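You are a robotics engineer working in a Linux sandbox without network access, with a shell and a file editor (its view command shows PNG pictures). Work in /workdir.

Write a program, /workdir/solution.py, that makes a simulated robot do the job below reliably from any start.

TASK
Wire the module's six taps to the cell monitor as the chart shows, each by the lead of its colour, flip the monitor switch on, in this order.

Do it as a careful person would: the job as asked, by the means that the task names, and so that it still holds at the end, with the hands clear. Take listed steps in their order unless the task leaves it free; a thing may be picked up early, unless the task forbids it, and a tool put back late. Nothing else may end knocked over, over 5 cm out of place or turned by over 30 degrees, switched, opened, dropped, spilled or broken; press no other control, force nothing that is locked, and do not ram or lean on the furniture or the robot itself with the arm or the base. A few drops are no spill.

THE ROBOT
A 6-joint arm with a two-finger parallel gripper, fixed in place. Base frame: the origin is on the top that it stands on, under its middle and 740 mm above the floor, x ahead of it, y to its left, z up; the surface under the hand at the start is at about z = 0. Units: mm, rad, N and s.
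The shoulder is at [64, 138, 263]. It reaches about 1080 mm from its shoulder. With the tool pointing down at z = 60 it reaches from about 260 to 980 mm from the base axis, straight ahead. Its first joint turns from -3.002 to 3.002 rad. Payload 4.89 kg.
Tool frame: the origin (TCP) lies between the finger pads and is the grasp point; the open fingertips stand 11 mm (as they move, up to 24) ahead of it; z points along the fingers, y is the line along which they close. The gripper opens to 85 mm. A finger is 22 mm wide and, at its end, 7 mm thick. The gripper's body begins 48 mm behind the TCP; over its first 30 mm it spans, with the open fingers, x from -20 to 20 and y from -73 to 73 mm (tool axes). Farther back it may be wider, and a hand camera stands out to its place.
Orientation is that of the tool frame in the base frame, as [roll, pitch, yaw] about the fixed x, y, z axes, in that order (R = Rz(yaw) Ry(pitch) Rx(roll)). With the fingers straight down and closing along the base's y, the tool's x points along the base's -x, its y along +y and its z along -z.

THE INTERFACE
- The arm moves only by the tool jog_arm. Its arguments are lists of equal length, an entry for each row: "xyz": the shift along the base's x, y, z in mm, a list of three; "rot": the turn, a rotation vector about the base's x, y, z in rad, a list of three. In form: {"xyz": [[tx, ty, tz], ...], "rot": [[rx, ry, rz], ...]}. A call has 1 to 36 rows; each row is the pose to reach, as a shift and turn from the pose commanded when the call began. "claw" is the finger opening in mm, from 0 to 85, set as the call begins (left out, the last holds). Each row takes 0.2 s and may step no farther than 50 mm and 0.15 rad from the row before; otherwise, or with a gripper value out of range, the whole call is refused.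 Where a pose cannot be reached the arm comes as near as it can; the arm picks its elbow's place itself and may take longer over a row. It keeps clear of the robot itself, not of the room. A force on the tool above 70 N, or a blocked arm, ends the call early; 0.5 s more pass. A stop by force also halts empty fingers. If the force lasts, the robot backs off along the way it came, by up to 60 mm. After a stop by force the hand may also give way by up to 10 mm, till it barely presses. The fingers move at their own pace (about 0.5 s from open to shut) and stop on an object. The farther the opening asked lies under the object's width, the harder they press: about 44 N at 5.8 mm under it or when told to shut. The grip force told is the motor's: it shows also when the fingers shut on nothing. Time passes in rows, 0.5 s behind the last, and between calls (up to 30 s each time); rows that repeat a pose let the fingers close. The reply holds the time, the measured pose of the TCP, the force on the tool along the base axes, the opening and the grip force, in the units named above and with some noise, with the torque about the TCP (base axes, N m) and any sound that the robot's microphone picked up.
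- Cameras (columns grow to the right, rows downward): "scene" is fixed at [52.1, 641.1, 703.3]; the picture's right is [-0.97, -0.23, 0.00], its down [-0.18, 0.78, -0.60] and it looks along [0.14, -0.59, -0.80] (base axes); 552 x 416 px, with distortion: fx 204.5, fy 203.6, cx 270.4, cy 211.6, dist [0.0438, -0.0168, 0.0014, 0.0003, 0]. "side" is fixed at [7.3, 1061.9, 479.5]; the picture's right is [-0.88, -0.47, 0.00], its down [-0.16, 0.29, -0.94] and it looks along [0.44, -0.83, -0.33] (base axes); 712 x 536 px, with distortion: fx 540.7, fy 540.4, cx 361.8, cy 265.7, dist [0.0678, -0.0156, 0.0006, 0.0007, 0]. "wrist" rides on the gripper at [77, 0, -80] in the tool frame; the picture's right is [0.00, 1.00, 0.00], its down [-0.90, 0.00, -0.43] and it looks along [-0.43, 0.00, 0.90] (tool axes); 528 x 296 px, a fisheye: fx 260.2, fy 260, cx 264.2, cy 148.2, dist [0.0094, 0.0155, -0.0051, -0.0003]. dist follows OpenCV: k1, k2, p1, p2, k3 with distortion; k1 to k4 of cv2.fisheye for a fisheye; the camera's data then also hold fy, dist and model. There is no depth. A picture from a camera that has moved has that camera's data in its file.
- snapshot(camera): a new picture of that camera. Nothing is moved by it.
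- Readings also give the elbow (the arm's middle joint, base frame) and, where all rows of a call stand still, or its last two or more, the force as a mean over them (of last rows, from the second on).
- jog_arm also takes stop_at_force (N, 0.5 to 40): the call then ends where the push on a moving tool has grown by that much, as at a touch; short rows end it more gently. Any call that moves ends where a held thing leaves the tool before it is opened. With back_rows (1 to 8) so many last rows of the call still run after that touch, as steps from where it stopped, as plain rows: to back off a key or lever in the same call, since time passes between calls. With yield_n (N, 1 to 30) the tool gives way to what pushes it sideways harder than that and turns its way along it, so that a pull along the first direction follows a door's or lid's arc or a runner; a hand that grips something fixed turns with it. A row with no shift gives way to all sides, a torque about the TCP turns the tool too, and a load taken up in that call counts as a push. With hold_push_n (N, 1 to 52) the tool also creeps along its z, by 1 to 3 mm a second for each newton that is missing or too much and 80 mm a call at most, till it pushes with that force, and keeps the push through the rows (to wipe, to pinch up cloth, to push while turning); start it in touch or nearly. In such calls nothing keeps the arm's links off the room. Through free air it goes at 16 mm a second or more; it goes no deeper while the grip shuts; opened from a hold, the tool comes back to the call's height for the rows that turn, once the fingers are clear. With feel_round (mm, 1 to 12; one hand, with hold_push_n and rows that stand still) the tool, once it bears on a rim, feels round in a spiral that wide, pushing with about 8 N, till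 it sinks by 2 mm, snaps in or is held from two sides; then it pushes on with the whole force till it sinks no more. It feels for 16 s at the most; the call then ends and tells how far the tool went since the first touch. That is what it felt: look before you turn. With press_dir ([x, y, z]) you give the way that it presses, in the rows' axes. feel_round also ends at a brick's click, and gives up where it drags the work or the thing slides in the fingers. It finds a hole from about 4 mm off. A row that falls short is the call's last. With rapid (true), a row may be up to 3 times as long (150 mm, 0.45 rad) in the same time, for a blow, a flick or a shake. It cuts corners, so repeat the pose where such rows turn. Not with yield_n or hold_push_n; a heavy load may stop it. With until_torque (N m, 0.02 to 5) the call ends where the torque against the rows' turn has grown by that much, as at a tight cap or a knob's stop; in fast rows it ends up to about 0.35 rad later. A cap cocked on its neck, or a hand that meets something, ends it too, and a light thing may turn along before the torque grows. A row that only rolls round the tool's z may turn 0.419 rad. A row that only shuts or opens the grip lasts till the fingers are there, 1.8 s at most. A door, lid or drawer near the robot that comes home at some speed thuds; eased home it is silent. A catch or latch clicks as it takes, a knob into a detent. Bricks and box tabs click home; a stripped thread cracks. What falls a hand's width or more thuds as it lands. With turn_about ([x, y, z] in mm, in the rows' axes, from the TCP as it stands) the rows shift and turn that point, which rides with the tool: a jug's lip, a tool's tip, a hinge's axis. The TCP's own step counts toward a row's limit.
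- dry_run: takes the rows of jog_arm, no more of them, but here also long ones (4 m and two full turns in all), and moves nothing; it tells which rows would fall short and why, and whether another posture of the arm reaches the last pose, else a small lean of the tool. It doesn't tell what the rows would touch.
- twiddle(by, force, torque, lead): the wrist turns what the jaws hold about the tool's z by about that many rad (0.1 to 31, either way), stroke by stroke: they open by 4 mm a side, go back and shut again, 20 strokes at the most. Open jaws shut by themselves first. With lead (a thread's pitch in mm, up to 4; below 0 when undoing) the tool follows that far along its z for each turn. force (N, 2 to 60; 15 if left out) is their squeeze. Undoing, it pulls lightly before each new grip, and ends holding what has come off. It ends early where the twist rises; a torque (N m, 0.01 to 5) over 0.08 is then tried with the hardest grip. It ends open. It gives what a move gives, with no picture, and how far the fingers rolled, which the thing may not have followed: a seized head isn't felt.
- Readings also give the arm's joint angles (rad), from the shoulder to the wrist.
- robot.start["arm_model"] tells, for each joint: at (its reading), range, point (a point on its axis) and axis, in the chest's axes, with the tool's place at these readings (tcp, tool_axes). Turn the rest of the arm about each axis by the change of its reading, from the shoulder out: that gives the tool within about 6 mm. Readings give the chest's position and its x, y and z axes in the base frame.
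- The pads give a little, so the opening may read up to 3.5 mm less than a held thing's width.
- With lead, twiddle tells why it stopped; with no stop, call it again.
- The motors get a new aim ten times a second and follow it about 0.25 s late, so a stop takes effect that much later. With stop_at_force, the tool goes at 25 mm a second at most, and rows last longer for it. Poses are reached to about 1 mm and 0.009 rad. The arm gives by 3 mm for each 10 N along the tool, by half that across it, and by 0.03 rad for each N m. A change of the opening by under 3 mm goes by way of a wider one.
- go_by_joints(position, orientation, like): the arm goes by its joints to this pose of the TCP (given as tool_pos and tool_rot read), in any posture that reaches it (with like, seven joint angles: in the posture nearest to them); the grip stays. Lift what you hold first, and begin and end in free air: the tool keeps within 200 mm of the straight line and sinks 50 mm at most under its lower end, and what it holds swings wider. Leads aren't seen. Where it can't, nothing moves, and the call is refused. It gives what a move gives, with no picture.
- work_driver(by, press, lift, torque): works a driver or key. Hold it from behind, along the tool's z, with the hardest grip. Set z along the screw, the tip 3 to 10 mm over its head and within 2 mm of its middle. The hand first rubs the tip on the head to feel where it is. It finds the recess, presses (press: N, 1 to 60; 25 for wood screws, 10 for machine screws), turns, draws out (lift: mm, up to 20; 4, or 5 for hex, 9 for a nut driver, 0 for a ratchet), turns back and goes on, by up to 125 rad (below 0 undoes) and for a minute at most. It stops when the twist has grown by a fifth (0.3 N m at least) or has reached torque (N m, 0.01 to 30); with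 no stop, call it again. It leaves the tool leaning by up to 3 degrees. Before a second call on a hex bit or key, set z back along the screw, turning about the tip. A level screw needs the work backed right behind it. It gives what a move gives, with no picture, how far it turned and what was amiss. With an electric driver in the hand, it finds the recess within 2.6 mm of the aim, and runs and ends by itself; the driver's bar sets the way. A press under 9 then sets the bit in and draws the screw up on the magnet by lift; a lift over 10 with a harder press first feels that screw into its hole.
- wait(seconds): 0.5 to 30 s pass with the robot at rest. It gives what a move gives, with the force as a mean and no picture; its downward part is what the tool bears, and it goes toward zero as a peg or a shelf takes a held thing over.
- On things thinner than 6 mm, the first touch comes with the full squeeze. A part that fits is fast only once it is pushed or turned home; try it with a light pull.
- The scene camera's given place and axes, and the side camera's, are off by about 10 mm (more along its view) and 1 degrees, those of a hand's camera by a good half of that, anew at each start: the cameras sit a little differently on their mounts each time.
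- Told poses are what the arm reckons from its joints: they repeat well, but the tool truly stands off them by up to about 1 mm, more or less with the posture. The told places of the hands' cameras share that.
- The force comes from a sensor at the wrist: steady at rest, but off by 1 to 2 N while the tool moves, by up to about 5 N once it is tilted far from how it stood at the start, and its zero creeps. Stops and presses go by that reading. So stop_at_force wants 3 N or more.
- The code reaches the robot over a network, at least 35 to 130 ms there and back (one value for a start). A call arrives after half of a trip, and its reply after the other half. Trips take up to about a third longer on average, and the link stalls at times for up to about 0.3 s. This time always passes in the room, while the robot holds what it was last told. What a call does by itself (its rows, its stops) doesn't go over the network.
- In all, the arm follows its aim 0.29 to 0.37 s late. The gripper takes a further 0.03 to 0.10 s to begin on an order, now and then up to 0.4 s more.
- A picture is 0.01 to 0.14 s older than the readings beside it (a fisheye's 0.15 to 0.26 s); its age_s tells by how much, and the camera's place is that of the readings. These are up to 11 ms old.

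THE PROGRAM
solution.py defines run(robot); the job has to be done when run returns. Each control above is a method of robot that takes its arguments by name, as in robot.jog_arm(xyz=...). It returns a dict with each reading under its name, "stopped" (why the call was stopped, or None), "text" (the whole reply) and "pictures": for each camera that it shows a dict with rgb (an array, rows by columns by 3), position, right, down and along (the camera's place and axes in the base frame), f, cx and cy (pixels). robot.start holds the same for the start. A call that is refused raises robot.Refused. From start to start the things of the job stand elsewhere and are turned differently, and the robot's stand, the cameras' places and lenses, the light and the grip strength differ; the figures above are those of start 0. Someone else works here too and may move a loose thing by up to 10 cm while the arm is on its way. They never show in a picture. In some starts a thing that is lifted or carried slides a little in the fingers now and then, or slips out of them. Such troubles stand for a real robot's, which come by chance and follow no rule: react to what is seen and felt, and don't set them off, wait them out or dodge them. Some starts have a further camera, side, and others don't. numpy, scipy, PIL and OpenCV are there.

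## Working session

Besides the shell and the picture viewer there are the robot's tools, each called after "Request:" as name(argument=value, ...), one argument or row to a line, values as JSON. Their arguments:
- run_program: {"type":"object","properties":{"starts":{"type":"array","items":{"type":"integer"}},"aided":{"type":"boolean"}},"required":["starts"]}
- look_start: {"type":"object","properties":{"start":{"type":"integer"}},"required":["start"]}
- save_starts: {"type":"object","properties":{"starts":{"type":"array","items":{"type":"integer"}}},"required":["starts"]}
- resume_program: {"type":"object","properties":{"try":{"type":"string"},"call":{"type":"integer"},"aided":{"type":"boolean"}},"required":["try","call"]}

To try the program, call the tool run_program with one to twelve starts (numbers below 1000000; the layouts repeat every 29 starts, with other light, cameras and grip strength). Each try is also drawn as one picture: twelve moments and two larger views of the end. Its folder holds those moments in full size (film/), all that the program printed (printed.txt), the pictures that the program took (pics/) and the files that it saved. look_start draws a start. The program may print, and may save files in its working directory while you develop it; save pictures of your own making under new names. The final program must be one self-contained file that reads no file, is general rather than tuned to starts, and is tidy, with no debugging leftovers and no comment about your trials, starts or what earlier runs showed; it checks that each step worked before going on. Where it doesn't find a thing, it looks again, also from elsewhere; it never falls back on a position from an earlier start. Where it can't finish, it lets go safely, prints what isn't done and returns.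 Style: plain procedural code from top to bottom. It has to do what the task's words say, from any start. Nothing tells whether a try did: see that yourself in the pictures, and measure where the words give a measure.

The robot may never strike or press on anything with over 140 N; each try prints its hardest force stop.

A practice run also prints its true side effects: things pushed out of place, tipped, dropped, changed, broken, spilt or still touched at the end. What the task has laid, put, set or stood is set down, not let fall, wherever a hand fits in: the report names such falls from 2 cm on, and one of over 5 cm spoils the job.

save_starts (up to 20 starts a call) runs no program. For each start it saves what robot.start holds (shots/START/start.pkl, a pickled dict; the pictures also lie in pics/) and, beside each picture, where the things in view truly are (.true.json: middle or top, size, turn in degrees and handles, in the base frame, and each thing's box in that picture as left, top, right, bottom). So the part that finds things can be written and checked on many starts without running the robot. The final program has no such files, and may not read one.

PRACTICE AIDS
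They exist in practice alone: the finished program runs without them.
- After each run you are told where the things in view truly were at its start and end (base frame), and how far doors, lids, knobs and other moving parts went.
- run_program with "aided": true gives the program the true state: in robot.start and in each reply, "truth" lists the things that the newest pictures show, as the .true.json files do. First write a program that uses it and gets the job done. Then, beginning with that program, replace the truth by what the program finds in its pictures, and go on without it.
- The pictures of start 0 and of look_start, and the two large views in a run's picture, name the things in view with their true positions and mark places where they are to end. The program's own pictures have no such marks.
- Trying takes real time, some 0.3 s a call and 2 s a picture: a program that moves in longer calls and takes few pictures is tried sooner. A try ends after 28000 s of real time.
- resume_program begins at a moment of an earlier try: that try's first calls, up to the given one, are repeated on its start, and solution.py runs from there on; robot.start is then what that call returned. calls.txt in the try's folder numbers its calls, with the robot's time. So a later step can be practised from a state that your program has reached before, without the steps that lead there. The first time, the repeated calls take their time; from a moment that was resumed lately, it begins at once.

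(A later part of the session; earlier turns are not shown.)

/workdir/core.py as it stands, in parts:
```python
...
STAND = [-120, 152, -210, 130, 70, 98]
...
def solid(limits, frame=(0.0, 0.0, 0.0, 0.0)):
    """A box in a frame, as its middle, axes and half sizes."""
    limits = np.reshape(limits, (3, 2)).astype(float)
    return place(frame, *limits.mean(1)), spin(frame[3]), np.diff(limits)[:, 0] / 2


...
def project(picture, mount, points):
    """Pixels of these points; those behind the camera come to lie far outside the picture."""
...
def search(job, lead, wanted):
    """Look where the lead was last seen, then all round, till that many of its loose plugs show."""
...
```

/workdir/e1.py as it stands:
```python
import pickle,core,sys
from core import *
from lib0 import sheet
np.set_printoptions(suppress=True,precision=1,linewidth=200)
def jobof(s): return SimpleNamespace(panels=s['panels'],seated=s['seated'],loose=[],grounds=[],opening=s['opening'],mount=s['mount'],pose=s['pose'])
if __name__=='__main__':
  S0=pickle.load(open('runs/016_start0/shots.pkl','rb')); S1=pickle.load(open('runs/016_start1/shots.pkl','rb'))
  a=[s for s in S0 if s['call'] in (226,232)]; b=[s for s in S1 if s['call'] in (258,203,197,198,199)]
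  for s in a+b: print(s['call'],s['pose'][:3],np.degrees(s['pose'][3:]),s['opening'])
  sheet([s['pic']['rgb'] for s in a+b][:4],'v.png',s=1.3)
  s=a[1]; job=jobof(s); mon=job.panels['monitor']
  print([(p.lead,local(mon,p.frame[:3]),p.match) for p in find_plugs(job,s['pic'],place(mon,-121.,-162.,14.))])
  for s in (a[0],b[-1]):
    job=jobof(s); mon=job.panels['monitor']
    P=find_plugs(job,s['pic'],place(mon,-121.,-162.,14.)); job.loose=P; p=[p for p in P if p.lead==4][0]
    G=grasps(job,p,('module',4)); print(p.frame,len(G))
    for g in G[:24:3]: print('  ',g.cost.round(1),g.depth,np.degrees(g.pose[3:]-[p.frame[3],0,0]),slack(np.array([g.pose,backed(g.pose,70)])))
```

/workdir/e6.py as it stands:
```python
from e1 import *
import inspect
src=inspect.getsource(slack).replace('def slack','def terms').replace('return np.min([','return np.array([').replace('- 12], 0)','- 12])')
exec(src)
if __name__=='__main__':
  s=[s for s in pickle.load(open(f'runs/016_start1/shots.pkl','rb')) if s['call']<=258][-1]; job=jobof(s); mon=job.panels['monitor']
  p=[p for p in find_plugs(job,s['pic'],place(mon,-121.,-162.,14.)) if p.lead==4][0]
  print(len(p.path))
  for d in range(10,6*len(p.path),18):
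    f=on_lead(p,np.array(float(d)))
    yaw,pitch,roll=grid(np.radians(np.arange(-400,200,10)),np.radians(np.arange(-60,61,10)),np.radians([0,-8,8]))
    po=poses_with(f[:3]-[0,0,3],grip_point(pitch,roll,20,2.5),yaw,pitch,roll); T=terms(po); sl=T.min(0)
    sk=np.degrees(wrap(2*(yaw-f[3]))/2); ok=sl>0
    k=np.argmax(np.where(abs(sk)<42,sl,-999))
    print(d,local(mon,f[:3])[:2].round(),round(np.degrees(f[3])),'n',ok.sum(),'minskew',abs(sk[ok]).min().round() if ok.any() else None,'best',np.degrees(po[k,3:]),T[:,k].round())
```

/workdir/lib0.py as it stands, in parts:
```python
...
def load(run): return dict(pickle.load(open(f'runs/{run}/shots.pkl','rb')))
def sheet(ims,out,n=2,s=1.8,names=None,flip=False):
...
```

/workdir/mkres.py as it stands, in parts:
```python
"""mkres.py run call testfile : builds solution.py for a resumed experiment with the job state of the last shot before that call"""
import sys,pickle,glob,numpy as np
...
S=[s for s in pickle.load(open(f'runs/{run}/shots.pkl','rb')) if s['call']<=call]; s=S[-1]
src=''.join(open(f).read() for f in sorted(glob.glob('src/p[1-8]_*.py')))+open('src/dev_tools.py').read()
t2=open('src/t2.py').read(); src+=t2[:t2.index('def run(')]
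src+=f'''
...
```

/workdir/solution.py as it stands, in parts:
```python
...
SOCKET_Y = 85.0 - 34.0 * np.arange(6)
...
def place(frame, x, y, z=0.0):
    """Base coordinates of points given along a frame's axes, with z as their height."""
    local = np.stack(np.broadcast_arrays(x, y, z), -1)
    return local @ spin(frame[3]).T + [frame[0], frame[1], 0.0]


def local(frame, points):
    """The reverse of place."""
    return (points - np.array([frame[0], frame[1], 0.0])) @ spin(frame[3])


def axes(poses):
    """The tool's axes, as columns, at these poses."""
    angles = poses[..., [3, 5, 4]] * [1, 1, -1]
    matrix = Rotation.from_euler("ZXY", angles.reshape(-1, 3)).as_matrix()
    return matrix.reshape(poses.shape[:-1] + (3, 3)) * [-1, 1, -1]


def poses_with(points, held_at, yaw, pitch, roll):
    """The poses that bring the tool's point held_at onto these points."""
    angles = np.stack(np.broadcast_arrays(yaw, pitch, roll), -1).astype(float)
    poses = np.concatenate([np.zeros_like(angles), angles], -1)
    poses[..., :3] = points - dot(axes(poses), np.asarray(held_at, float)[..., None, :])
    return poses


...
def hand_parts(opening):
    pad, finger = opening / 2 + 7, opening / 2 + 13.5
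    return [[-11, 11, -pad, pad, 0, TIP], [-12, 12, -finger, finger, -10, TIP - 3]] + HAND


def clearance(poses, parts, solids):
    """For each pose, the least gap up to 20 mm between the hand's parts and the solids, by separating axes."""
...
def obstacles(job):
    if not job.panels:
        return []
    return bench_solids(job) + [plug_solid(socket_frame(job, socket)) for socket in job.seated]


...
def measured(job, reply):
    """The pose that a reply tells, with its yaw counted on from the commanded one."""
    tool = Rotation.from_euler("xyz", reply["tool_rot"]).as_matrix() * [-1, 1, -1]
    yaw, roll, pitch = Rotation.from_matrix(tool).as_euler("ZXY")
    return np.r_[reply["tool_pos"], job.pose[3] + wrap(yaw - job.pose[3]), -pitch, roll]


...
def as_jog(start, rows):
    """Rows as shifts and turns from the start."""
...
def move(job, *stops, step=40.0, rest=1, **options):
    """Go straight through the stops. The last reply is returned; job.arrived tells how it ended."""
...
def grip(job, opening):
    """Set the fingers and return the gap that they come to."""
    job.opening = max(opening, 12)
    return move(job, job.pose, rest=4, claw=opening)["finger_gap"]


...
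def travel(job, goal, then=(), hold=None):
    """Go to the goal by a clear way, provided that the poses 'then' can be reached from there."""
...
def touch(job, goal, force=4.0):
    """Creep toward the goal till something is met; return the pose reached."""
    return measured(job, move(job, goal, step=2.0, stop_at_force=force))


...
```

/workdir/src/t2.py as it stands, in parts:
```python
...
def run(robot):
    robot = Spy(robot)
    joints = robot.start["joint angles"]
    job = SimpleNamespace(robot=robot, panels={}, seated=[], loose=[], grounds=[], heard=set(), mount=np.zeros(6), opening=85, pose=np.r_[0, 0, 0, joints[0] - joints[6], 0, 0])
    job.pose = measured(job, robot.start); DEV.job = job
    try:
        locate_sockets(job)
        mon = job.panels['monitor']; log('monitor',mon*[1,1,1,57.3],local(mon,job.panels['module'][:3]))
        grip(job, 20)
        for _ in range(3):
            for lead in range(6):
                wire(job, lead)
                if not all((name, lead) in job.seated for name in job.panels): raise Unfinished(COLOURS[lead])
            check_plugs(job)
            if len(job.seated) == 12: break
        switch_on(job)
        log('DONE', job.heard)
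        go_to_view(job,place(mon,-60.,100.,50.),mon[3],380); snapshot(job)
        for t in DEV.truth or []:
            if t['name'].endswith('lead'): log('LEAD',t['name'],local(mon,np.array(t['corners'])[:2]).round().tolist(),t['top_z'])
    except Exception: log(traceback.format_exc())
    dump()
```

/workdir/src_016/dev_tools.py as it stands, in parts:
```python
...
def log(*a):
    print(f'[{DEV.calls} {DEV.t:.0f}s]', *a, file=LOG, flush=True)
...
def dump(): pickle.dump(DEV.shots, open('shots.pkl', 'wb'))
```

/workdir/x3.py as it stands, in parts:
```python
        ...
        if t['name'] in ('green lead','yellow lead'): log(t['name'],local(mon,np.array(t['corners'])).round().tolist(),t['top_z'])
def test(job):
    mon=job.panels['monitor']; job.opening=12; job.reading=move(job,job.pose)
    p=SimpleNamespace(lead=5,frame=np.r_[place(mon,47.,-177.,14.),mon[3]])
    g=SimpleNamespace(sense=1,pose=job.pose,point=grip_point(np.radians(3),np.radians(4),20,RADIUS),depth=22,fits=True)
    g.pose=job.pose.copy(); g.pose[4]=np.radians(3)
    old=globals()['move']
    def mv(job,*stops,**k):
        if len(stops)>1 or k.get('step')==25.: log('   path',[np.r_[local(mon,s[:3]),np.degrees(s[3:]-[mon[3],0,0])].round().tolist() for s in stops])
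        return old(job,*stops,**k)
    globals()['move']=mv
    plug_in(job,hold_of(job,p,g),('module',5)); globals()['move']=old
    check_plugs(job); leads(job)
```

```bash
cd /workdir; python -c "
import pickle,glob,numpy as np
f=sorted(glob.glob('shots/*/start.pkl'))[0]; s=pickle.load(open(f,'rb'))
m=s['arm_model']
print(m if not isinstance(m,dict) else '\n'.join(f'{k}: {v}' for k,v in m.items()))
" | cut -c1-1500; cat fitdry.py | head -50; grep -h -m3 "dry_run" runs/021_start37/calls.txt | cut -c1-200; grep -rh "would fall\|another posture" runs/*/printed.txt runs/*/log.txt 2>/dev/null | cut -c1-400 | head -5
```

```text
at: [-0.03211, 0.01152, 0.0, 1.56347, 1.57516, 1.57062, -0.03176]
range: [[-2.96706, 2.96706], [-1.65806, 1.95477], [0.0, 0.0], [0.03491, 2.86234], [-1.15192, 4.76475], [-2.96706, 2.96706], [-3.05433, 3.05433]]
point: [[60.0, 0.0, 0.0], [64.4, 137.9, 0.0], [64.4, 137.9, 0.0], [65.1, 6.8, 425.0], [456.9, -5.8, 423.4], [461.0, 121.2, 423.4], [560.9, 118.0, 323.4]]
axis: [[0.0, 0.0, 1.0], [0.0322, 0.9995, 0.0], [0.0, 0.0, 0.0], [0.0322, 0.9995, 0.0], [-0.0322, -0.9995, 0.0], [-0.9995, 0.0322, -0.0002], [0.0002, 0.0002, -1.0]]
slides: [False, False, False, False, False, False, False]
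tcp: [561.0, 118.0, 181.4]
tool_axes: [[-1.0, 0.0003, -0.0002], [0.0003, 1.0, 0.0002], [0.0002, 0.0002, -1.0]]
from kin import *
import re,collections
D=pickle.load(open('runs/006_start0/dry.pkl','rb'))

B=[]
for xy,yaw,pitch,roll,t in D:
    R=hand(yaw,pitch,roll);a=np.arctan2(xy[1],xy[0]-60)
    far=np.r_[60+430*np.cos(a),430*np.sin(a),330];top=np.r_[xy,260];low=np.r_[xy,20]
    m=re.search(r'\(row (\d): (.*?); short by ([\d.]+) mm and ([\d.]+) rad',t)
    if not m: B.append((0,low,R,'ok'));continue
    row=int(m[1]);s=float(m[3])
    if row==5: p=low+[0,0,s]
    elif row==4: p=top+(far-top)/np.linalg.norm(far-top)*s
    else: continue
    B.append((row,p,R,m[2]))
pickle.dump(B,open('bound.pkl','wb'))
im=np.full((900,1800,3),255,np.uint8);import cv2
for row,p,R,why in B:
    k=ik(p,R)
    c=(0,160,0) if row==0 else (0,0,255) if 'body' in why else (255,0,0)
    cv2.circle(im,(int(k[1]*2),int(700-k[2]*2)),3,c,-1)
    cv2.circle(im,(int(900+(p[0])*1.3+200),int(450-p[1]*1.3)),3,c,-1)
for r in range(0,401,50):
    cv2.line(im,(r*2,0),(r*2,900),(200,200,200));cv2.line(im,(0,800-r*2),(800,800-r*2),(200,200,200))
cv2.circle(im,(0,700),300,(0,0,0))
cv2.imwrite('pics/reach.png',im)
1 4.6 s dry_run
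4 8.9 s dry_run
7 11.5 s dry_run
DRY [[330, 0, 200], [330, 0, 50]] {'stopped': None, 'text': "would fall short: row 2 (row 2: the arm would meet the robot's body; short by 36.0 mm and 0.0 rad; no clear posture reaches the last pose from here; it does with the tool turned by [-0.192, 0.192, 0.0] rad about the base axes)", 'would fall short': "row 2 (row 2: the arm would meet the robot's body; short by 36.0 mm and 0.0 rad; no clear
DRY [[330, -50, 200], [330, -50, 50], [300, -50, 50]] {'stopped': None, 'text': "would fall short: row 2, 3 (row 2: the arm would meet the robot's body; short by 16.0 mm and 0.0 rad; another posture of the arm reaches the last pose)", 'would fall short': "row 2, 3 (row 2: the arm would meet the robot's body; short by 16.0 mm and 0.0 rad; another posture of the arm reaches the last pose)", 'truth':
DRY [[220, -174, 200], [220, -174, 14]] {'stopped': None, 'text': "would fall short: row 2 (row 2: the arm would meet the robot's body; short by 128.0 mm and 0.0 rad; no clear posture reaches the last pose from here; it does with the tool turned by [-0.192, 0.192, 0.0] rad about the base axes)", 'would fall short': "row 2 (row 2: the arm would meet the robot's body; short by 128.0 mm and 0.0 rad; 
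DRY [[260, -174, 200], [260, -174, 14]] {'stopped': None, 'text': "would fall short: row 2 (row 2: the arm would meet the robot's body; short by 86.0 mm and 0.0 rad; no clear posture reaches the last pose from here; it does with the tool turned by [0.0, -0.262, 0.0] rad about the base axes)", 'would fall short': "row 2 (row 2: the arm would meet the robot's body; short by 86.0 mm and 0.0 rad; no c
DRY [[220, -24, 200], [220, -24, 14]] {'stopped': None, 'text': "would fall short: row 1, 2 (row 1: the arm would meet the robot's body; short by 74.0 mm and 0.436 rad; no clear posture reaches the last pose from here; it does with the tool turned by [-0.192, 0.192, 0.0] rad about the base axes)", 'would fall short': "row 1, 2 (row 1: the arm would meet the robot's body; short by 74.0 mm and 0.436
```

```bash
cd /workdir; cat > mkx.py <<'E'
"""mkx.py testfile : builds solution.py for an experiment from the start (sockets located, then test(job))"""
import sys,glob
src=''.join(open(f).read() for f in sorted(glob.glob('src/p[1-8]_*.py')))+open('src/dev_tools.py').read()
t2=open('src/t2.py').read(); i=t2.index("        for _ in range(3):"); j=t2.index("    except Exception")
open('solution.py','w').write(src+t2[:i]+"        test(job)\n"+t2[j:]+open(sys.argv[1]).read())
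E
cat > x4.py <<'E'
def forward(job,q):
    m=job.robot.start['arm_model']; p=np.array(m['tcp']); R=np.array(m['tool_axes']).T
    for k in range(6,-1,-1):
        T=Rotation.from_rotvec(np.array(m['axis'][k])*(q[k]-m['at'][k])).as_matrix(); p=m['point'][k]+T@(p-m['point'][k]); R=T@R
    return p+job.robot.start['chest position'],Rotation.from_matrix(R).as_euler('xyz')
def scan(job,tag,out):
    mon=job.panels['monitor']
    for lead in (3,4,5):
        for roll in range(-30,61,15):
            for pitch in (-15,-10,-5,0,5,10):
                r,p=np.radians([roll,pitch]); xs=np.r_[60,60,-np.arange(34)*2.]
                po=poses_with(place(mon,xs,SOCKET_Y[lead],np.r_[150,50+0*xs[1:]]),np.array([0,0,19.]),mon[3]+0*xs,p,r)
                t=job.robot.r.dry_run(**as_jog(job.pose,po))['text']
                out.append((tag,lead,roll,pitch,po,t))
def test(job):
    mon=job.panels['monitor']; out=[]; grip(job,12)
    if mon[3]>-0.3:
        for lead in (4,5):
            for roll in (0,15,30,45):
                for pitch in (-10,-5,0,5):
                    r,p=np.radians([roll,pitch])
                    a,b=[poses_with(place(mon,x,SOCKET_Y[lead],50.),np.array([0,0,19.]),mon[3],p,r) for x in (-45.,0.)]
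                    if not travel(job,a): continue
                    got=touch(job,b,4.0); F=job.reading['contact_force']
                    got=measured(job,move(job,job.pose,rest=3)); F=job.reading['contact_force']
                    log(lead,roll,pitch,'x',local(mon,got[:3]+axes(got)@[0,0,19.]).round(1),'model gap',clearance(got[None],hand_parts(12),obstacles(job)).round(1),'F',np.round(F),job.reading['ft_torque'])
                    move(job,a,step=10.)
        return
    log(travel(job,np.r_[place(mon,80.,-40.,230.),mon[3],0,0]),job.reading['joint angles'])
    scan(job,'n',out)
    q=np.array(job.reading['joint angles']); A=np.array([q[0],0.1,0,2.05,2.15,1.571,-0.8]); B=np.array([q[0],0.1,0,2.05,2.15-np.pi,-1.571,-0.8+np.pi])
    for s in np.linspace(0,1,6):
        qq=A+s*(B-A); p,o=forward(job,qq)
        r=job.robot.go_by_joints(position=p.tolist(),orientation=o.tolist(),like=qq.tolist()); log(qq,p,r['joint angles'],r['stopped'])
    job.pose=measured(job,r); log(job.pose)
    move(job,np.r_[place(mon,60.,-40.,200.),mon[3],0,0]); log(job.reading['joint angles'])
    scan(job,'f',out); pickle.dump((out,job.panels),open('dry.pkl','wb'))
E
python mkx.py x4.py
```

```text
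(no output)
```

Request:
run_program(
  starts=[16,0],
  aided=true,
)

```text
start 16: the program ran to its end; ended at 86 s after 287 calls; force stops 0; side effects: none; picture: runs/022_start16/film.png
truly, at the start (base frame, mm): black lead middle [617.0, 279.0, 10.0]; black plug middle [500.0, 204.0, 14.0], turned 131.0 degrees; black plug middle [526.0, 174.0, 14.0], turned 131.0 degrees; brown lead middle [711.0, 170.0, 10.0]; brown plug middle [594.0, 95.0, 14.0], turned 131.0 degrees; brown plug middle [620.0, 65.0, 14.0], turned 131.0 degrees; red lead middle [664.0, 224.0, 10.0]; red plug middle [547.0, 150.0, 14.0], turned 131.0 degrees; red plug middle [573.0, 119.0, 14.0], turned 131.0 degrees; orange lead middle [36.0, -405.0, 10.0]; orange plug middle [119.0, -294.0, 14.0], turned -45.0 degrees; orange plug middle [147.0, -322.0, 14.0], turned -45.0 degrees; yellow lead middle [-15.0, -354.0, 10.0]; yellow plug middle [68.0, -243.0, 14.0], turned -45.0 degrees; yellow plug middle [96.0, -272.0, 14.0], turned -45.0 degrees; green lead middle [87.0, -456.0, 10.0]
truly, at the end (base frame, mm): black lead middle [617.0, 279.0, 10.0]; black plug middle [500.0, 204.0, 14.0], turned 131.0 degrees; black plug middle [526.0, 174.0, 14.0], turned 131.0 degrees; brown lead middle [711.0, 170.0, 10.0]; brown plug middle [594.0, 95.0, 14.0], turned 131.0 degrees; brown plug middle [620.0, 65.0, 14.0], turned 131.0 degrees; red lead middle [664.0, 224.0, 10.0]; red plug middle [547.0, 150.0, 14.0], turned 131.0 degrees; red plug middle [573.0, 119.0, 14.0], turned 131.0 degrees; orange lead middle [36.0, -405.0, 10.0]; orange plug middle [119.0, -294.0, 14.0], turned -45.0 degrees; orange plug middle [147.0, -322.0, 14.0], turned -45.0 degrees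; yellow lead middle [-15.0, -354.0, 10.0]; yellow plug middle [68.0, -243.0, 14.0], turned -45.0 degrees; yellow plug middle [96.0, -272.0, 14.0], turned -45.0 degrees; green lead middle [87.0, -456.0, 10.0]

start 0: the program ran to its end; ended at 224 s after 173 calls; force stops 2, the hardest at 70 N; side effects: none; picture: runs/022_start0/film.png
truly, at the start (base frame, mm): black lead middle [240.0, 561.0, 10.0]; black plug middle [220.0, 424.0, 14.0], turned -180.0 degrees; black plug middle [260.0, 424.0, 14.0], turned 180.0 degrees; brown lead middle [384.0, 561.0, 10.0]; brown plug middle [364.0, 424.0, 14.0], turned -180.0 degrees; brown plug middle [404.0, 424.0, 14.0], turned 180.0 degrees; red lead middle [312.0, 561.0, 10.0]; red plug middle [292.0, 424.0, 14.0], turned -180.0 degrees; red plug middle [332.0, 424.0, 14.0], turned 180.0 degrees; orange lead middle [312.0, -311.0, 10.0]; orange plug middle [292.0, -174.0, 14.0], turned 0.0 degrees; orange plug middle [332.0, -174.0, 14.0], turned 0.0 degrees; yellow lead middle [240.0, -311.0, 10.0]; yellow plug middle [220.0, -174.0, 14.0], turned 0.0 degrees; yellow plug middle [260.0, -174.0, 14.0], turned 0.0 degrees; green lead middle [384.0, -311.0, 10.0]
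truly, at the end (base frame, mm): black lead middle [240.0, 561.0, 10.0]; black plug middle [220.0, 424.0, 14.0], turned -180.0 degrees; black plug middle [260.0, 424.0, 14.0], turned 180.0 degrees; brown lead middle [384.0, 561.0, 10.0]; brown plug middle [364.0, 424.0, 14.0], turned -180.0 degrees; brown plug middle [404.0, 424.0, 14.0], turned 180.0 degrees; red lead middle [312.0, 561.0, 10.0]; red plug middle [292.0, 424.0, 14.0], turned -180.0 degrees; red plug middle [332.0, 424.0, 14.0], turned 180.0 degrees; orange lead middle [312.0, -311.0, 10.0]; orange plug middle [292.0, -174.0, 14.0], turned 0.0 degrees; orange plug middle [332.0, -174.0, 14.0], turned 0.0 degrees; yellow lead middle [240.0, -311.0, 10.0]; yellow plug middle [220.0, -174.0, 14.0], turned 0.0 degrees; yellow plug middle [260.0, -174.0, 14.0], turned 0.0 degrees; green lead middle [384.0, -311.0, 10.0]
```

```bash
cd /workdir; cut -c1-200 runs/022_start0/log.txt; cut -c1-260 runs/022_start16/log.txt
```

```text
[24 27s] monitor [342.48   0.34  49.56  -0.59] [ -0.19 250.69  49.77]
[30 35s] 4 0 -10 x [-41.9 -51.   56.2] model gap [-2.5] F [-0.  2.  6.] [-0.18, -0.41, 0.08]
[35 40s] 4 0 -5 x [-44.1 -50.6  48.6] model gap [-1.] F [-2. -0.  0.] [0.0, -0.16, -0.04]
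[37 41s] DRY (row 1: the arm would meet the robot's body; short by 2.0 mm and 0.087 rad; no clear postu
[38 41s] DRY (row 1: the arm would meet the robot's body; short by 2.0 mm and 0.087 rad; no clear postu
[39 41s] DRY (row 1: the arm would meet the robot's body; short by 2.0 mm and 0.087 rad; no clear postu
[39 41s]    no route [-45. -51.   0.] [69.   -0.01  0.    0.  ]
[40 41s] DRY (row 1: the arm would meet the robot's body; short by 4.0 mm and 0.087 rad; another postur
[41 41s] DRY (row 1: the arm would meet the robot's body; short by 2.0 mm and 0.087 rad; another postur
[42 41s] DRY (row 1: the arm would meet the robot's body; short by 5.0 mm and 0.122 rad; another postur
[42 41s]    no route [-46.7 -51.    0. ] [68.93 -0.01  0.09  0.  ]
[46 50s] 4 15 -10 x [-45.9 -47.6  50.5] model gap [-1.6] F [-5.  1.  3.] [-0.11, -0.64, 0.03]
[51 55s] 4 15 -5 x [-41.7 -51.6  49.7] model gap [0.5] F [-1. -1.  0.] [0.03, -0.05, -0.05]
[56 61s] 4 15 0 x [-34.2 -50.9  49.7] model gap [0.4] F [-2. -1.  0.] [0.05, -0.2, -0.06]
[57 62s]     ["out of reach, approached as far as the arm can: row 2 (row 2: the arm would meet the robot's body; s"]
[58 62s] DRY (row 1: the arm would meet the robot's body; short by 7.0 mm and 0.105 rad; no clear postu
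[59 62s] DRY (row 1: the arm would meet the robot's body; short by 7.0 mm and 0.105 rad; no clear postu
[60 62s] DRY (row 1: the arm would meet the robot's body; short by 7.0 mm and 0.105 rad; no clear postu
[60 62s]    no route [-46.7 -55.9   0. ] [68.28 -0.01  0.09  0.26]
[64 66s] 4 30 -10 x [-44.2 -51.   50.8] model gap [-0.2] F [-6.  3. 24.] [-1.3, -1.89, 0.04]
[65 67s]     ['stopped in row 2: the force on the tool passed its limit at 70 N (the readings are from af']
[69 73s] 4 30 -5 x [-28.9 -50.4  50.8] model gap [0.4] F [-0. -1.  1.] [0.02, -0.03, -0.03]
[74 80s] 4 30 0 x [-20.  -50.9  49.5] model gap [0.1] F [ 0. -1.  1.] [0.04, 0.04, 0.02]
[79 88s] 4 30 5 x [-12.3 -51.4  49.9] model gap [-1.7] F [ 0. -1.  2.] [-0.02, 0.08, 0.04]
[82 92s]     ['stopped in row 7: the force on the tool passed its limit at 70 N (the readings are from af']
[82 92s]    no route [-41.7 -64.2   0. ] [63.23 -0.01 -0.17  0.79]
[86 98s] 4 45 -5 x [-27.9 -51.   49.7] model gap [0.4] F [ 0. -1.  2.] [-0.09, 0.01, 0.03]
[91 105s] 4 45 0 x [-19.9 -50.6  50.3] model gap [0.3] F [ 1. -1.  2.] [-0.06, 0.07, 0.07]
[96 114s] 4 45 5 x [-11.8 -51.6  49.4] model gap [-1.7] F [ 0. -1.  2.] [-0.1, 0.07, 0.06]
[101 121s] 5 0 -10 x [-44.4 -84.8  50.3] model gap [-0.2] F [-1. -1.  0.] [0.1, -0.14, -0.05]
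[106 127s] 5 0 -5 x [-36.4 -84.9  50. ] model gap [0.1] F [-0. -0.  0.] [0.06, -0.05, -0.01]
[108 128s] DRY (row 1: the arm would meet the robot's body; short by 2.0 mm and 0.087 rad; no clear postu
[109 128s] DRY (row 1: the arm would meet the robot's body; short by 2.0 mm and 0.087 rad; no clear postu
[110 128s] DRY (row 1: the arm would meet the robot's body; short by 2.0 mm and 0.087 rad; no clear postu
[110 128s]    no route [-45. -85.   0.] [69.   -0.01  0.    0.  ]
[111 128s] DRY (row 1: the arm would meet the robot's body; short by 4.0 mm and 0.087 rad; another postur
[112 128s] DRY (row 1: the arm would meet the robot's body; short by 2.0 mm and 0.087 rad; another postur
[113 128s] DRY (row 1: the arm would meet the robot's body; short by 5.0 mm and 0.122 rad; another postur
[113 128s]    no route [-46.7 -85.    0. ] [68.93 -0.01  0.09  0.  ]
[117 137s] 5 15 -10 x [-31.9 -84.7  50.2] model gap [-1.8] F [ 0. -1.  1.] [0.04, 0.01, -0.02]
[122 144s] 5 15 -5 x [-25.5 -85.   49.4] model gap [-1.5] F [ 0. -1.  1.] [0.08, 0.04, 0.0]
[127 152s] 5 15 0 x [-17.6 -84.8  50.1] model gap [-1.6] F [ 0. -1.  1.] [0.1, 0.02, 0.0]
[132 160s] 5 15 5 x [-15.3 -84.9  50. ] model gap [-1.8] F [ 0. -0.  1.] [0.04, 0.02, 0.01]
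[133 161s]     ["out of reach, approached as far as the arm can: row 4 (row 4: the arm would meet the robot's body; s"]
[137 167s] 5 30 -10 x [-32.8 -85.4  50.5] model gap [-0.5] F [-0. -1.  2.] [-0.06, -0.06, -0.02]
[142 174s] 5 30 -5 x [-25.4 -85.1  49.2] model gap [-0.8] F [ 0. -1.  1.] [0.04, 0.02, -0.01]
[147 182s] 5 30 0 x [-18.8 -84.7  50.6] model gap [-1.1] F [ 0. -1.  1.] [0.02, 0.07, 0.06]
[152 190s] 5 30 5 x [-11.7 -85.2  49.9] model gap [-1.6] F [ 1. -1.  2.] [-0.03, 0.09, 0.06]
[157 198s] 5 45 -10 x [-27.4 -84.6  49.9] model gap [-4.6] F [ 1. -1.  2.] [-0.09, 0.02, 0.04]
[162 206s] 5 45 -5 x [-22.  -85.4  49.5] model gap [-4.1] F [ 1. -1.  1.] [-0.07, 0.07, 0.08]
[167 213s] 5 45 0 x [-16.3 -84.9  50.4] model gap [-3.4] F [ 1. -1.  2.] [-0.08, 0.09, 0.08]
[172 222s] 5 45 5 x [-11.7 -85.4  49.9] model gap [-1.8] F [ 1. -1.  1.] [-0.01, 0.17, 0.16]
[24 30s] monitor [ 260.12 -185.92   49.85  -46.01] [ -2.73 250.73  49.88]
[28 36s] True [-1.264, -0.26, 0.0, 2.374, 2.117, 1.569, -0.459]
[29 57s] [-1.26  0.1   0.    2.05  2.15  1.57 -0.8 ] [ 329.87 -408.14  229.33] [-1.262, 0.099, 0.0, 2.049, 2.149, 1.573, -0.801] None
[30 59s] [-1.26  0.1   0.    2.05  1.52  0.94 -0.17] [ 424.98 -237.22  254.17] [-1.264, 0.094, 0.0, 2.056, 1.531, 0.944, -0.168] None
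[31 60s] [-1.26  0.1   0.    2.05  0.89  0.31  0.46] [ 507.01 -204.89  353.2 ] [-1.264, 0.096, 0.0, 2.053, 0.901, 0.312, 0.461] None
[32 63s] [-1.26  0.1   0.    2.05  0.27 -0.31  1.08] [ 531.36 -281.66  353.24] [-1.264, 0.103, 0.0, 2.047, 0.267, -0.312, 1.084] None
[33 65s] [-1.26  0.1   0.    2.05 -0.36 -0.94  1.71] [ 445.72 -302.53  254.23] [-1.262, 0.098, 0.0, 2.051, -0.358, -0.944, 1.719] None
[34 66s] [-1.26  0.1   0.    2.05 -0.99 -1.57  2.34] [ 269.54 -217.58  229.35] [-1.269, 0.099, 0.0, 2.049, -0.991, -1.566, 2.337] None
[34 66s] [ 269.6  -218.    229.8    -0.46    0.01    0.  ]
[35 68s] [-1.285, 0.222, 0.0, 1.997, -0.925, -1.58, 2.662]
```

```bash
cd /workdir; cat > f2.py <<'E'
from e6 import *
import re
out,panels=pickle.load(open('runs/022_start16/dry.pkl','rb')); mon=panels['monitor']
job=SimpleNamespace(panels=panels,seated=[])
print(local(mon,np.array([152.,-210,0])))
res={}
for tag,lead,roll,pitch,po,t in out:
    m=re.search(r'\(row (\d+): (.*?); short by ([\d.]+) mm and ([\d.]+) rad',t)
    row=int(m[1]) if m else 37
    back=-(row-4)*2 # last ok x
    xs=-np.arange(0,70,.5); P=poses_with(place(mon,xs,SOCKET_Y[lead],50.),np.array([0,0,19.]),mon[3]+0*xs,*np.radians([pitch,roll]))
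    g=clearance(P,hand_parts(16),obstacles(job)); front=xs[np.argmax(g>-1)]
    st=clearance(po[[min(row-2,35)]],hand_parts(12),[solid(STAND)])[0]
    res[tag,lead,roll,pitch]=(back,front,st,m[2][:30] if m else '')
print({v[3] for v in res.values()})
for lead in (3,4,5):
  print('C',lead,'(back limit normal/flipped, front limit, stand gap at flipped limit)')
  for roll in range(-30,61,15):
    print('%4d'%roll,' | '.join('%4d %4d %4d (%2.0f)'%(res['n',lead,roll,p][0],res['f',lead,roll,p][0],res['f',lead,roll,p][1],res['f',lead,roll,p][2]) for p in (-15,-10,-5,0,5,10)))
E
python f2.py
```

```text
[-57.8 -94.5   0. ]
{'', "the arm would meet the robot's", 'joint 4 at its end (1 is at th', 'joint 6 at its end (1 is at th'}
C 3 (back limit normal/flipped, front limit, stand gap at flipped limit)
 -30  -66    6    0 (20) |  -66    6    0 (20) |  -48    6  -29 (20) |  -22    6  -18 (20) |    2  -66  -13 (20) |    2  -66  -11 (16)
 -15  -66  -66  -45 (20) |  -52  -66  -36 (20) |  -30  -66  -27 (18) |   -4  -66  -19 (16) |    2  -66  -13 (13) |    2  -54  -11 (13)
   0  -66  -66  -39 ( 8) |  -46  -66  -32 ( 5) |  -24  -66  -25 ( 3) |    0  -66  -18 ( 1) |    2  -66  -13 (-1) |    2  -46  -11 ( 7)
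  15  -66  -66  -62 (-0) |  -60  -66  -51 (-4) |  -34  -66  -41 (-8) |  -10  -58  -31 (-6) |    2  -52  -22 (-6) |    2  -40  -12 (-4)
  30  -62    6    0 (-10) |  -56  -56    0 (-6) |  -50  -50  -41 (-6) |  -42  -44  -31 (-6) |  -16  -36  -22 (-5) |    2  -20  -12 ( 4)
  45  -62    6    0 (-10) |  -54    6    0 (-16) |  -36    6  -63 (-22) |  -12  -42  -52 (-4) |    2  -34  -43 (-4) |    2    2  -33 ( 6)
  60  -24    6    0 (-7) |   -8    6    0 (-14) |    2    6  -62 (-21) |    2    6  -52 (-28) |    2    6  -43 (-36) |    2    6  -33 (-43)
C 4 (back limit normal/flipped, front limit, stand gap at flipped limit)
 -30  -66    6    0 (10) |  -56    6    0 ( 9) |  -32  -66  -29 ( 8) |   -6  -66  -19 ( 6) |    2  -66  -13 ( 4) |    2  -64  -11 ( 2)
 -15  -66  -66  -45 ( 3) |  -46  -66  -36 ( 2) |  -22  -66  -27 ( 0) |    2  -66  -19 (-2) |    2  -64  -13 (-4) |    2  -44  -11 ( 3)
   0  -62  -64  -60 (-7) |  -48  -60  -50 (-6) |  -26  -56  -40 (-6) |   -2  -50  -31 (-4) |    2  -44  -13 (-3) |    2  -40  -11 (-3)
  15  -54  -56  -58 (-3) |  -50  -52  -48 (-3) |  -46  -48  -39 (-3) |  -22  -44  -29 (-4) |    2  -40  -13 (-5) |    2  -30  -11 (-0)
  30  -54    6    0 (-13) |  -50    6  -69 (-17) |  -44  -44  -27 ( 1) |  -38  -38  -18 ( 2) |  -32  -32  -13 ( 2) |  -14  -10  -11 (14)
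  45  -54    6    0 (-12) |  -46    6    0 (-17) |  -22    6  -27 (-21) |    2    6  -18 (-26) |    2  -34  -13 (-1) |    2    2  -11 (14)
  60  -54    6  -43 (-12) |  -36    6  -34 (-17) |  -12    6  -26 (-21) |    2    6  -18 (-26) |    2    6  -13 (-31) |    2    6  -11 (-35)
C 5 (back limit normal/flipped, front limit, stand gap at flipped limit)
 -30  -52  -54    0 (-4) |  -44  -54    0 (-5) |  -20  -54  -29 (-8) |    2  -48  -19 (-5) |    2  -44  -13 (-4) |    2  -40  -11 (-3)
 -15  -52  -52  -61 (-2) |  -44  -50  -50 (-1) |  -18  -46  -40 (-0) |    2  -42  -31 ( 0) |    2  -38  -15 ( 0) |    2  -36  -11 (-2)
   0  -50  -52  -39 (-1) |  -48  -50  -32 (-1) |  -32  -46  -25 (-0) |  -10  -42  -19 ( 0) |    2  -38  -13 (-1) |    2  -34  -11 (-2)
  15  -50  -50  -40 ( 1) |  -48  -50  -33 (-1) |  -46  -48  -25 (-2) |  -40  -44  -19 (-2) |  -14  -32  -13 ( 4) |    2  -10  -11 (19)
  30  -52    6  -40 (-15) |  -50    6  -32 (-17) |  -28  -48  -25 (-2) |   -6  -42  -19 ( 0) |    2  -26  -13 (10) |    2   -4  -11 (14)
  45  -50    6  -38 (-15) |  -44    6  -31 (-17) |  -22    6  -25 (-20) |    2    6  -19 (-23) |    2    6  -13 (-25) |    2   -6  -11 (-1)
  60  -50    6  -33 (-12) |  -26    6  -27 (-12) |   -2    6  -22 (-14) |    2    6  -17 (-17) |    2    6  -12 (-19) |    4    6  -11 (-22)
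```

```bash
cd /workdir; cat > f3.py <<'E'
from e1 import *
ims=[]
for run in ('021_start37','021_start38','021_start35'):
  S=pickle.load(open(f'runs/{run}/shots.pkl','rb'))
  best=[]
  for s in S:
    px=project(s['pic'],s['mount'],np.array([152.,-210,98]))
    d=np.linalg.norm(np.array(s['pic']['position'])-[152,-210,98])
    if 40<px[0]<490 and 20<px[1]<200 and s['panels']: best.append((d,s['call']))
  best.sort(); print(run,best[:12])
  for _,c in (best[0],best[len(best)//2]):
    s=[s for s in S if s['call']==c][0]
    im=cv2.resize((255*(s['pic']['rgb']/255.)**0.6).astype(np.uint8),None,fx=2,fy=2,interpolation=cv2.INTER_CUBIC)
    for z,col in ((98,(255,0,0)),(70,(0,255,0))):
        pts=np.r_[[[152,y,z] for y in range(-210,131,10)],[[x,-210,z] for x in range(-120,153,10)]].astype(float)
        for p in project(s['pic'],s['mount'],pts): cv2.circle(im,(int(p[0]*2+1),int(p[1]*2+1)),1,col,-1)
    ims.append(im)
sheet(ims,'v.png',s=0.8)
E
python f3.py
```

```text
021_start37 [(np.float64(146.21521808621702), 175), (np.float64(165.94459918900645), 21), (np.float64(172.61225333098457), 150), (np.float64(176.60721955797842), 24), (np.float64(196.1982160979044), 404), (np.float64(196.4024694345771), 255), (np.float64(197.5778833776696), 299), (np.float64(198.8362140053969), 447), (np.float64(199.0959567645712), 6), (np.float64(199.51603945547836), 493), (np.float64(202.30578340719774), 322), (np.float64(202.32174870734977), 181)]
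021_start38 [(np.float64(135.1776608763445), 182), (np.float64(139.19974856299132), 202), (np.float64(151.42380922430922), 212), (np.float64(162.12208362835707), 21), (np.float64(173.79315291460708), 24), (np.float64(192.42489443936302), 308), (np.float64(196.54136969096353), 198), (np.float64(196.63522064981137), 363), (np.float64(196.75492369951002), 208), (np.float64(196.80576719191947), 382), (np.float64(196.97558224307903), 344), (np.float64(197.04910555493518), 325)]
021_start35 [(np.float64(100.91902694735022), 309), (np.float64(136.34694716054335), 196), (np.float64(149.18776759506792), 176), (np.float64(167.5671805575304), 21), (np.float64(176.30819606586644), 153), (np.float64(176.43644748180574), 24), (np.float64(195.14253764876588), 281), (np.float64(195.31617956533967), 192), (np.float64(201.7315542992717), 269), (np.float64(202.8710181371405), 182), (np.float64(203.69761903370397), 6), (np.float64(207.6770569899333), 162)]
```

View /workdir/v.png

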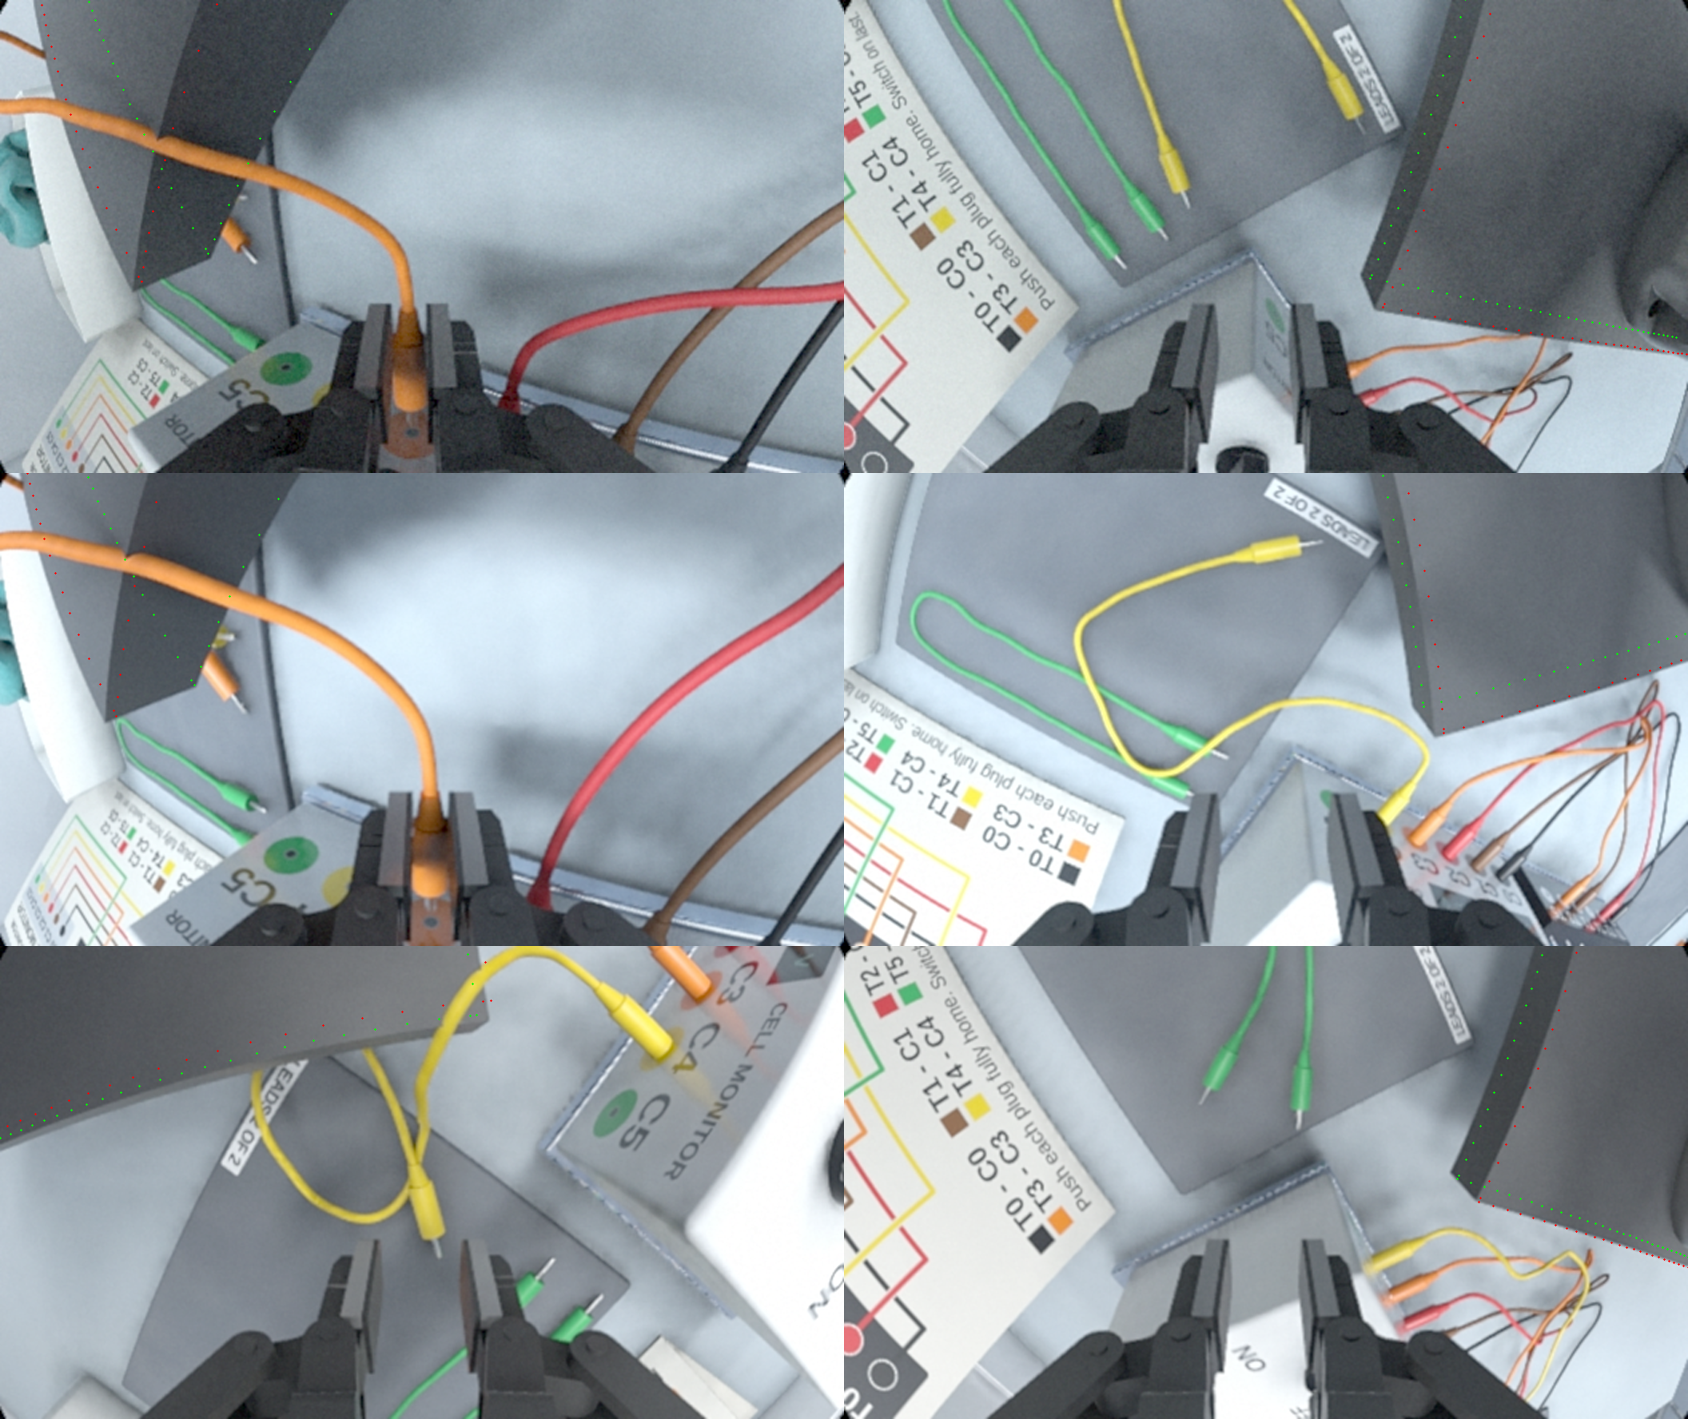

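```bash
cd /workdir; cat >> f3.py <<'E'
    ALL=globals().setdefault('ALL',[]); 
E
cat > f4.py <<'E'
from e1 import *
shots=[]
for run in ('021_start37','021_start38','021_start35'):
  S=pickle.load(open(f'runs/{run}/shots.pkl','rb')); best=[]
  for s in S:
    px=project(s['pic'],s['mount'],np.array([152.,-210,98])); d=np.linalg.norm(np.array(s['pic']['position'])-[152,-210,98])
    if 40<px[0]<490 and 20<px[1]<200 and s['panels']: best.append((d,s['call']))
  best.sort()
  for _,c in (best[0],best[len(best)//2]): shots.append([s for s in S if s['call']==c][0])
top=np.array([(134,289),(533,309),(106,248),(591,262),(488,74),(632,255)])/1.6-.5
bot=np.array([(209,258),(516,274),(197,213),(567,212),(473,87),(607,227)])/1.6-.5
for P in (top,bot):
    f=lambda p:np.concatenate([project(s['pic'],s['mount'],p)-q for s,q in zip(shots,P)])
    r=least_squares(f,[150,-215,85.],loss='soft_l1'); print(r.x,r.fun)
E
python f4.py; grep -n -B8 -A3 "70 N\|left the tool" runs/021_start38/log.txt | cut -c1-190 | head -60
```

```text
[ 150.2 -215.   100.4] [-0.9 -1.4  0.  -1.9  0.3  1.5  0.5  0.1  0.7 -0.2 -0.2 -1.2]
[ 150.3 -215.4   67. ] [ 0.5 -2.1  1.2 -1.6 -0.6  1.3  0.8 11.9  0.2  0.  -1.  -0.9]
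64-[231 396s]    worked [-5.8  0.3  2.5] F [-18.  -1.  10.] gap 11.2 
65-[232 398s]    worked [-5.6  0.3  0.3] F [-20.  -1.   9.] gap 11.2 
66-[233 399s]    worked [-4.6  0.4 -2.1] F [-16.  -0.   7.] gap 11.2 
67-[234 401s]    worked [-0.7  0.5 -3.7] F [-12.  -2.   7.] gap 11.2 
68-[235 403s]    worked [ 1.3  0.3 -4.9] F [-19.  -2.  13.] gap 11.2 
69-[237 406s]  plug_in ('module', 3) True roll 0
70-[240 411s] search yellow [([-78.7, -162.5, 90.3], 0.9), ([-118.6, -162.2, 91.3], 0.9)] truth (-118,-174,14|90,90) (-78,-174,14|91,90)
71-[244 416s]  hover ([-78.9, -162.7, 90.9], 0.89, 'd', 24, 'ypr', [0.0, 0.0, 12.0], 'cost', 9.4, '')
72:[250 426s]     ['stopped in row 3: the force on the tool passed its limit at 70 N (the readings are from af']
73-[254 435s]  take_up False gap 19.8
74-[257 437s] search yellow [([-118.5, -162.0, 90.8], 0.91), ([-79.3, -162.2, 90.8], 0.9)] truth (-118,-174,14|90,90) (-78,-174,14|91,90)
75-[261 443s]  hover ([-79.7, -163.1, 91.5], 0.9, 'd', 24, 'ypr', [12.0, 0.0, 8.0], 'cost', 15.2, '')
--
83-[280 482s]    worked [ 1.7  1.7 -0.7] F [-17.  -2.  -4.] gap 11.2 
84-[282 485s]  plug_in ('monitor', 4) True roll 22
85-[285 489s] search yellow [([-131.2, -159.0, 113.6], 0.89)] truth (-127,-169,14|113,90) (-10,-51,50|0,90)
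86-[291 500s]  hover ([-130.3, -158.1, 112.3], 0.83, 'd', 127, 'ypr', [-125.0, -25.0, 0.0], 'cost', 9.1, 'FETCH')
87-[298 512s]  take_up True gap 2.6
88-[305 526s]  set_down [ -55.2 -143.5  107.3]
89-[308 532s] search yellow [([-114.3, -181.6, 130.2], 0.91)] truth (-106,-191,14|130,90) (-10,-51,50|0,90)
90-[313 545s]  hover ([-113.3, -183.4, 131.5], 0.84, 'd', 22, 'ypr', [25.0, 18.0, 8.0], 'cost', 14.1, '')
91:[318 556s]     ['stopped in row 4: the held thing left the tool; the commanded pose is now the measured one']
92-[321 561s]  take_up False gap 32.0
93-[325 570s] search yellow [([-115.7, -182.5, 133.9], 0.91)] truth (-107,-192,14|134,90) (-10,-51,50|0,90)
94-[330 582s]  hover ([-114.5, -184.9, 135.1], 0.84, 'd', 22, 'ypr', [25.0, 18.0, 8.0], 'cost', 18.8, '')
95:[336 594s]     ['stopped in row 4: the force on the tool passed its limit at 70 N (the readings are from af']
96-[340 603s]  take_up False gap 32.0
97-[344 612s] search yellow [([-115.5, -180.2, 131.5], 0.9)] truth (-108,-189,14|131,90) (-10,-51,50|0,90)
98-[349 625s]  hover ([-114.2, -181.7, 131.6], 0.83, 'd', 22, 'ypr', [25.0, 18.0, 8.0], 'cost', 24.8, '')
99:[356 638s]     ['stopped in row 4: the held thing left the tool; the commanded pose is now the measured one']
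100-[359 642s]  take_up False gap 32.0
101-[363 652s] search yellow [([-117.2, -180.7, 133.9], 0.91)] truth (-109,-189,14|134,90) (-10,-51,50|0,90)
102-[368 664s]  hover ([-115.7, -182.9, 135.1], 0.83, 'd', 22, 'ypr', [25.0, 18.0, 8.0], 'cost', 30.8, '')
103:[374 676s]     ['stopped in row 2: the force on the tool passed its limit at 70 N (the readings are from af']
104-[378 684s]  take_up False gap 32.0
105-[382 694s] search yellow [([-120.0, -180.2, 135.7], 0.92)] truth (-111,-189,14|136,90) (-10,-51,50|0,90)
106-[387 706s]  hover ([-118.2, -183.0, 137.0], 0.86, 'd', 16, 'ypr', [25.0, 18.0, 8.0], 'cost', 34.0, '')
107:[394 719s]     ['stopped in row 4: the held thing left the tool; the commanded pose is now the measured one']
108-[397 724s]  take_up False gap 32.0
109-[401 734s] search yellow [([-123.8, -183.7, 138.8], 0.9)] truth (-115,-192,14|139,90) (-10,-51,50|0,90)
110-[406 748s]  hover ([-122.1, -185.3, 138.8], 0.83, 'd', 22, 'ypr', [25.0, 18.0, 4.0], 'cost', 23.4, '')
111:[412 759s]     ['stopped in row 3: the force on the tool passed its limit at 70 N (the readings are from af']
112-[416 767s]  take_up False gap 32.0
113-[420 778s] search yellow [([-126.4, -181.4, 137.0], 0.88)] truth (-117,-190,14|138,90) (-10,-51,50|0,90)
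114-[425 792s]  hover ([-124.9, -184.0, 138.9], 0.83, 'd', 22, 'ypr', [25.0, 18.0, 8.0], 'cost', 28.3, '')
115:[432 805s]     ['stopped in row 4: the held thing left the tool; the commanded pose is now the measured one']
116-[435 809s]  take_up False gap 32.0
117-[439 820s] search yellow [([-128.0, -183.1, 139.5], 0.88)] truth (-119,-191,14|140,90) (-10,-51,50|0,90)
118-[444 833s]  hover ([-127.3, -184.7, 141.2], 0.8, 'd', 26, 'ypr', [25.0, 18.0, 8.0], 'cost', 33.2, '')
119:[451 846s]     ['stopped in row 1: the held thing left the tool; the commanded pose is now the measured one']
120-[454 850s]  take_up False gap 32.0
121-[458 862s] search yellow [([-129.6, -182.8, 136.4], 0.88)] truth (-121,-192,14|137,90) (-10,-51,50|0,90)
122-[463 875s]  hover ([-129.1, -184.5, 138.2], 0.81, 'd', 26, 'ypr', [25.0, 18.0, 8.0], 'cost', 35.1, '')
123:[470 888s]     ['stopped in row 3: the held thing left the tool; the commanded pose is now the measured one']
124-[473 892s]  take_up False gap 32.0
125-[477 904s] search yellow [([-133.1, -186.3, 140.1], 0.88)] truth (-125,-194,14|140,90) (-10,-51,50|0,90)
126-[482 917s]  hover ([-133.1, -187.3, 142.0], 0.82, 'd', 22, 'ypr', [25.0, 18.0, 8.0], 'cost', 37.6, '')
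127:[489 930s]     ['stopped in row 4: the held thing left the tool; the commanded pose is now the measured one']
128-[492 934s]  take_up False gap 32.0
129-[496 945s] search yellow [([-134.3, -186.2, 141.9], 0.87)] truth (-125,-193,14|142,90) (-10,-51,50|0,90)
```

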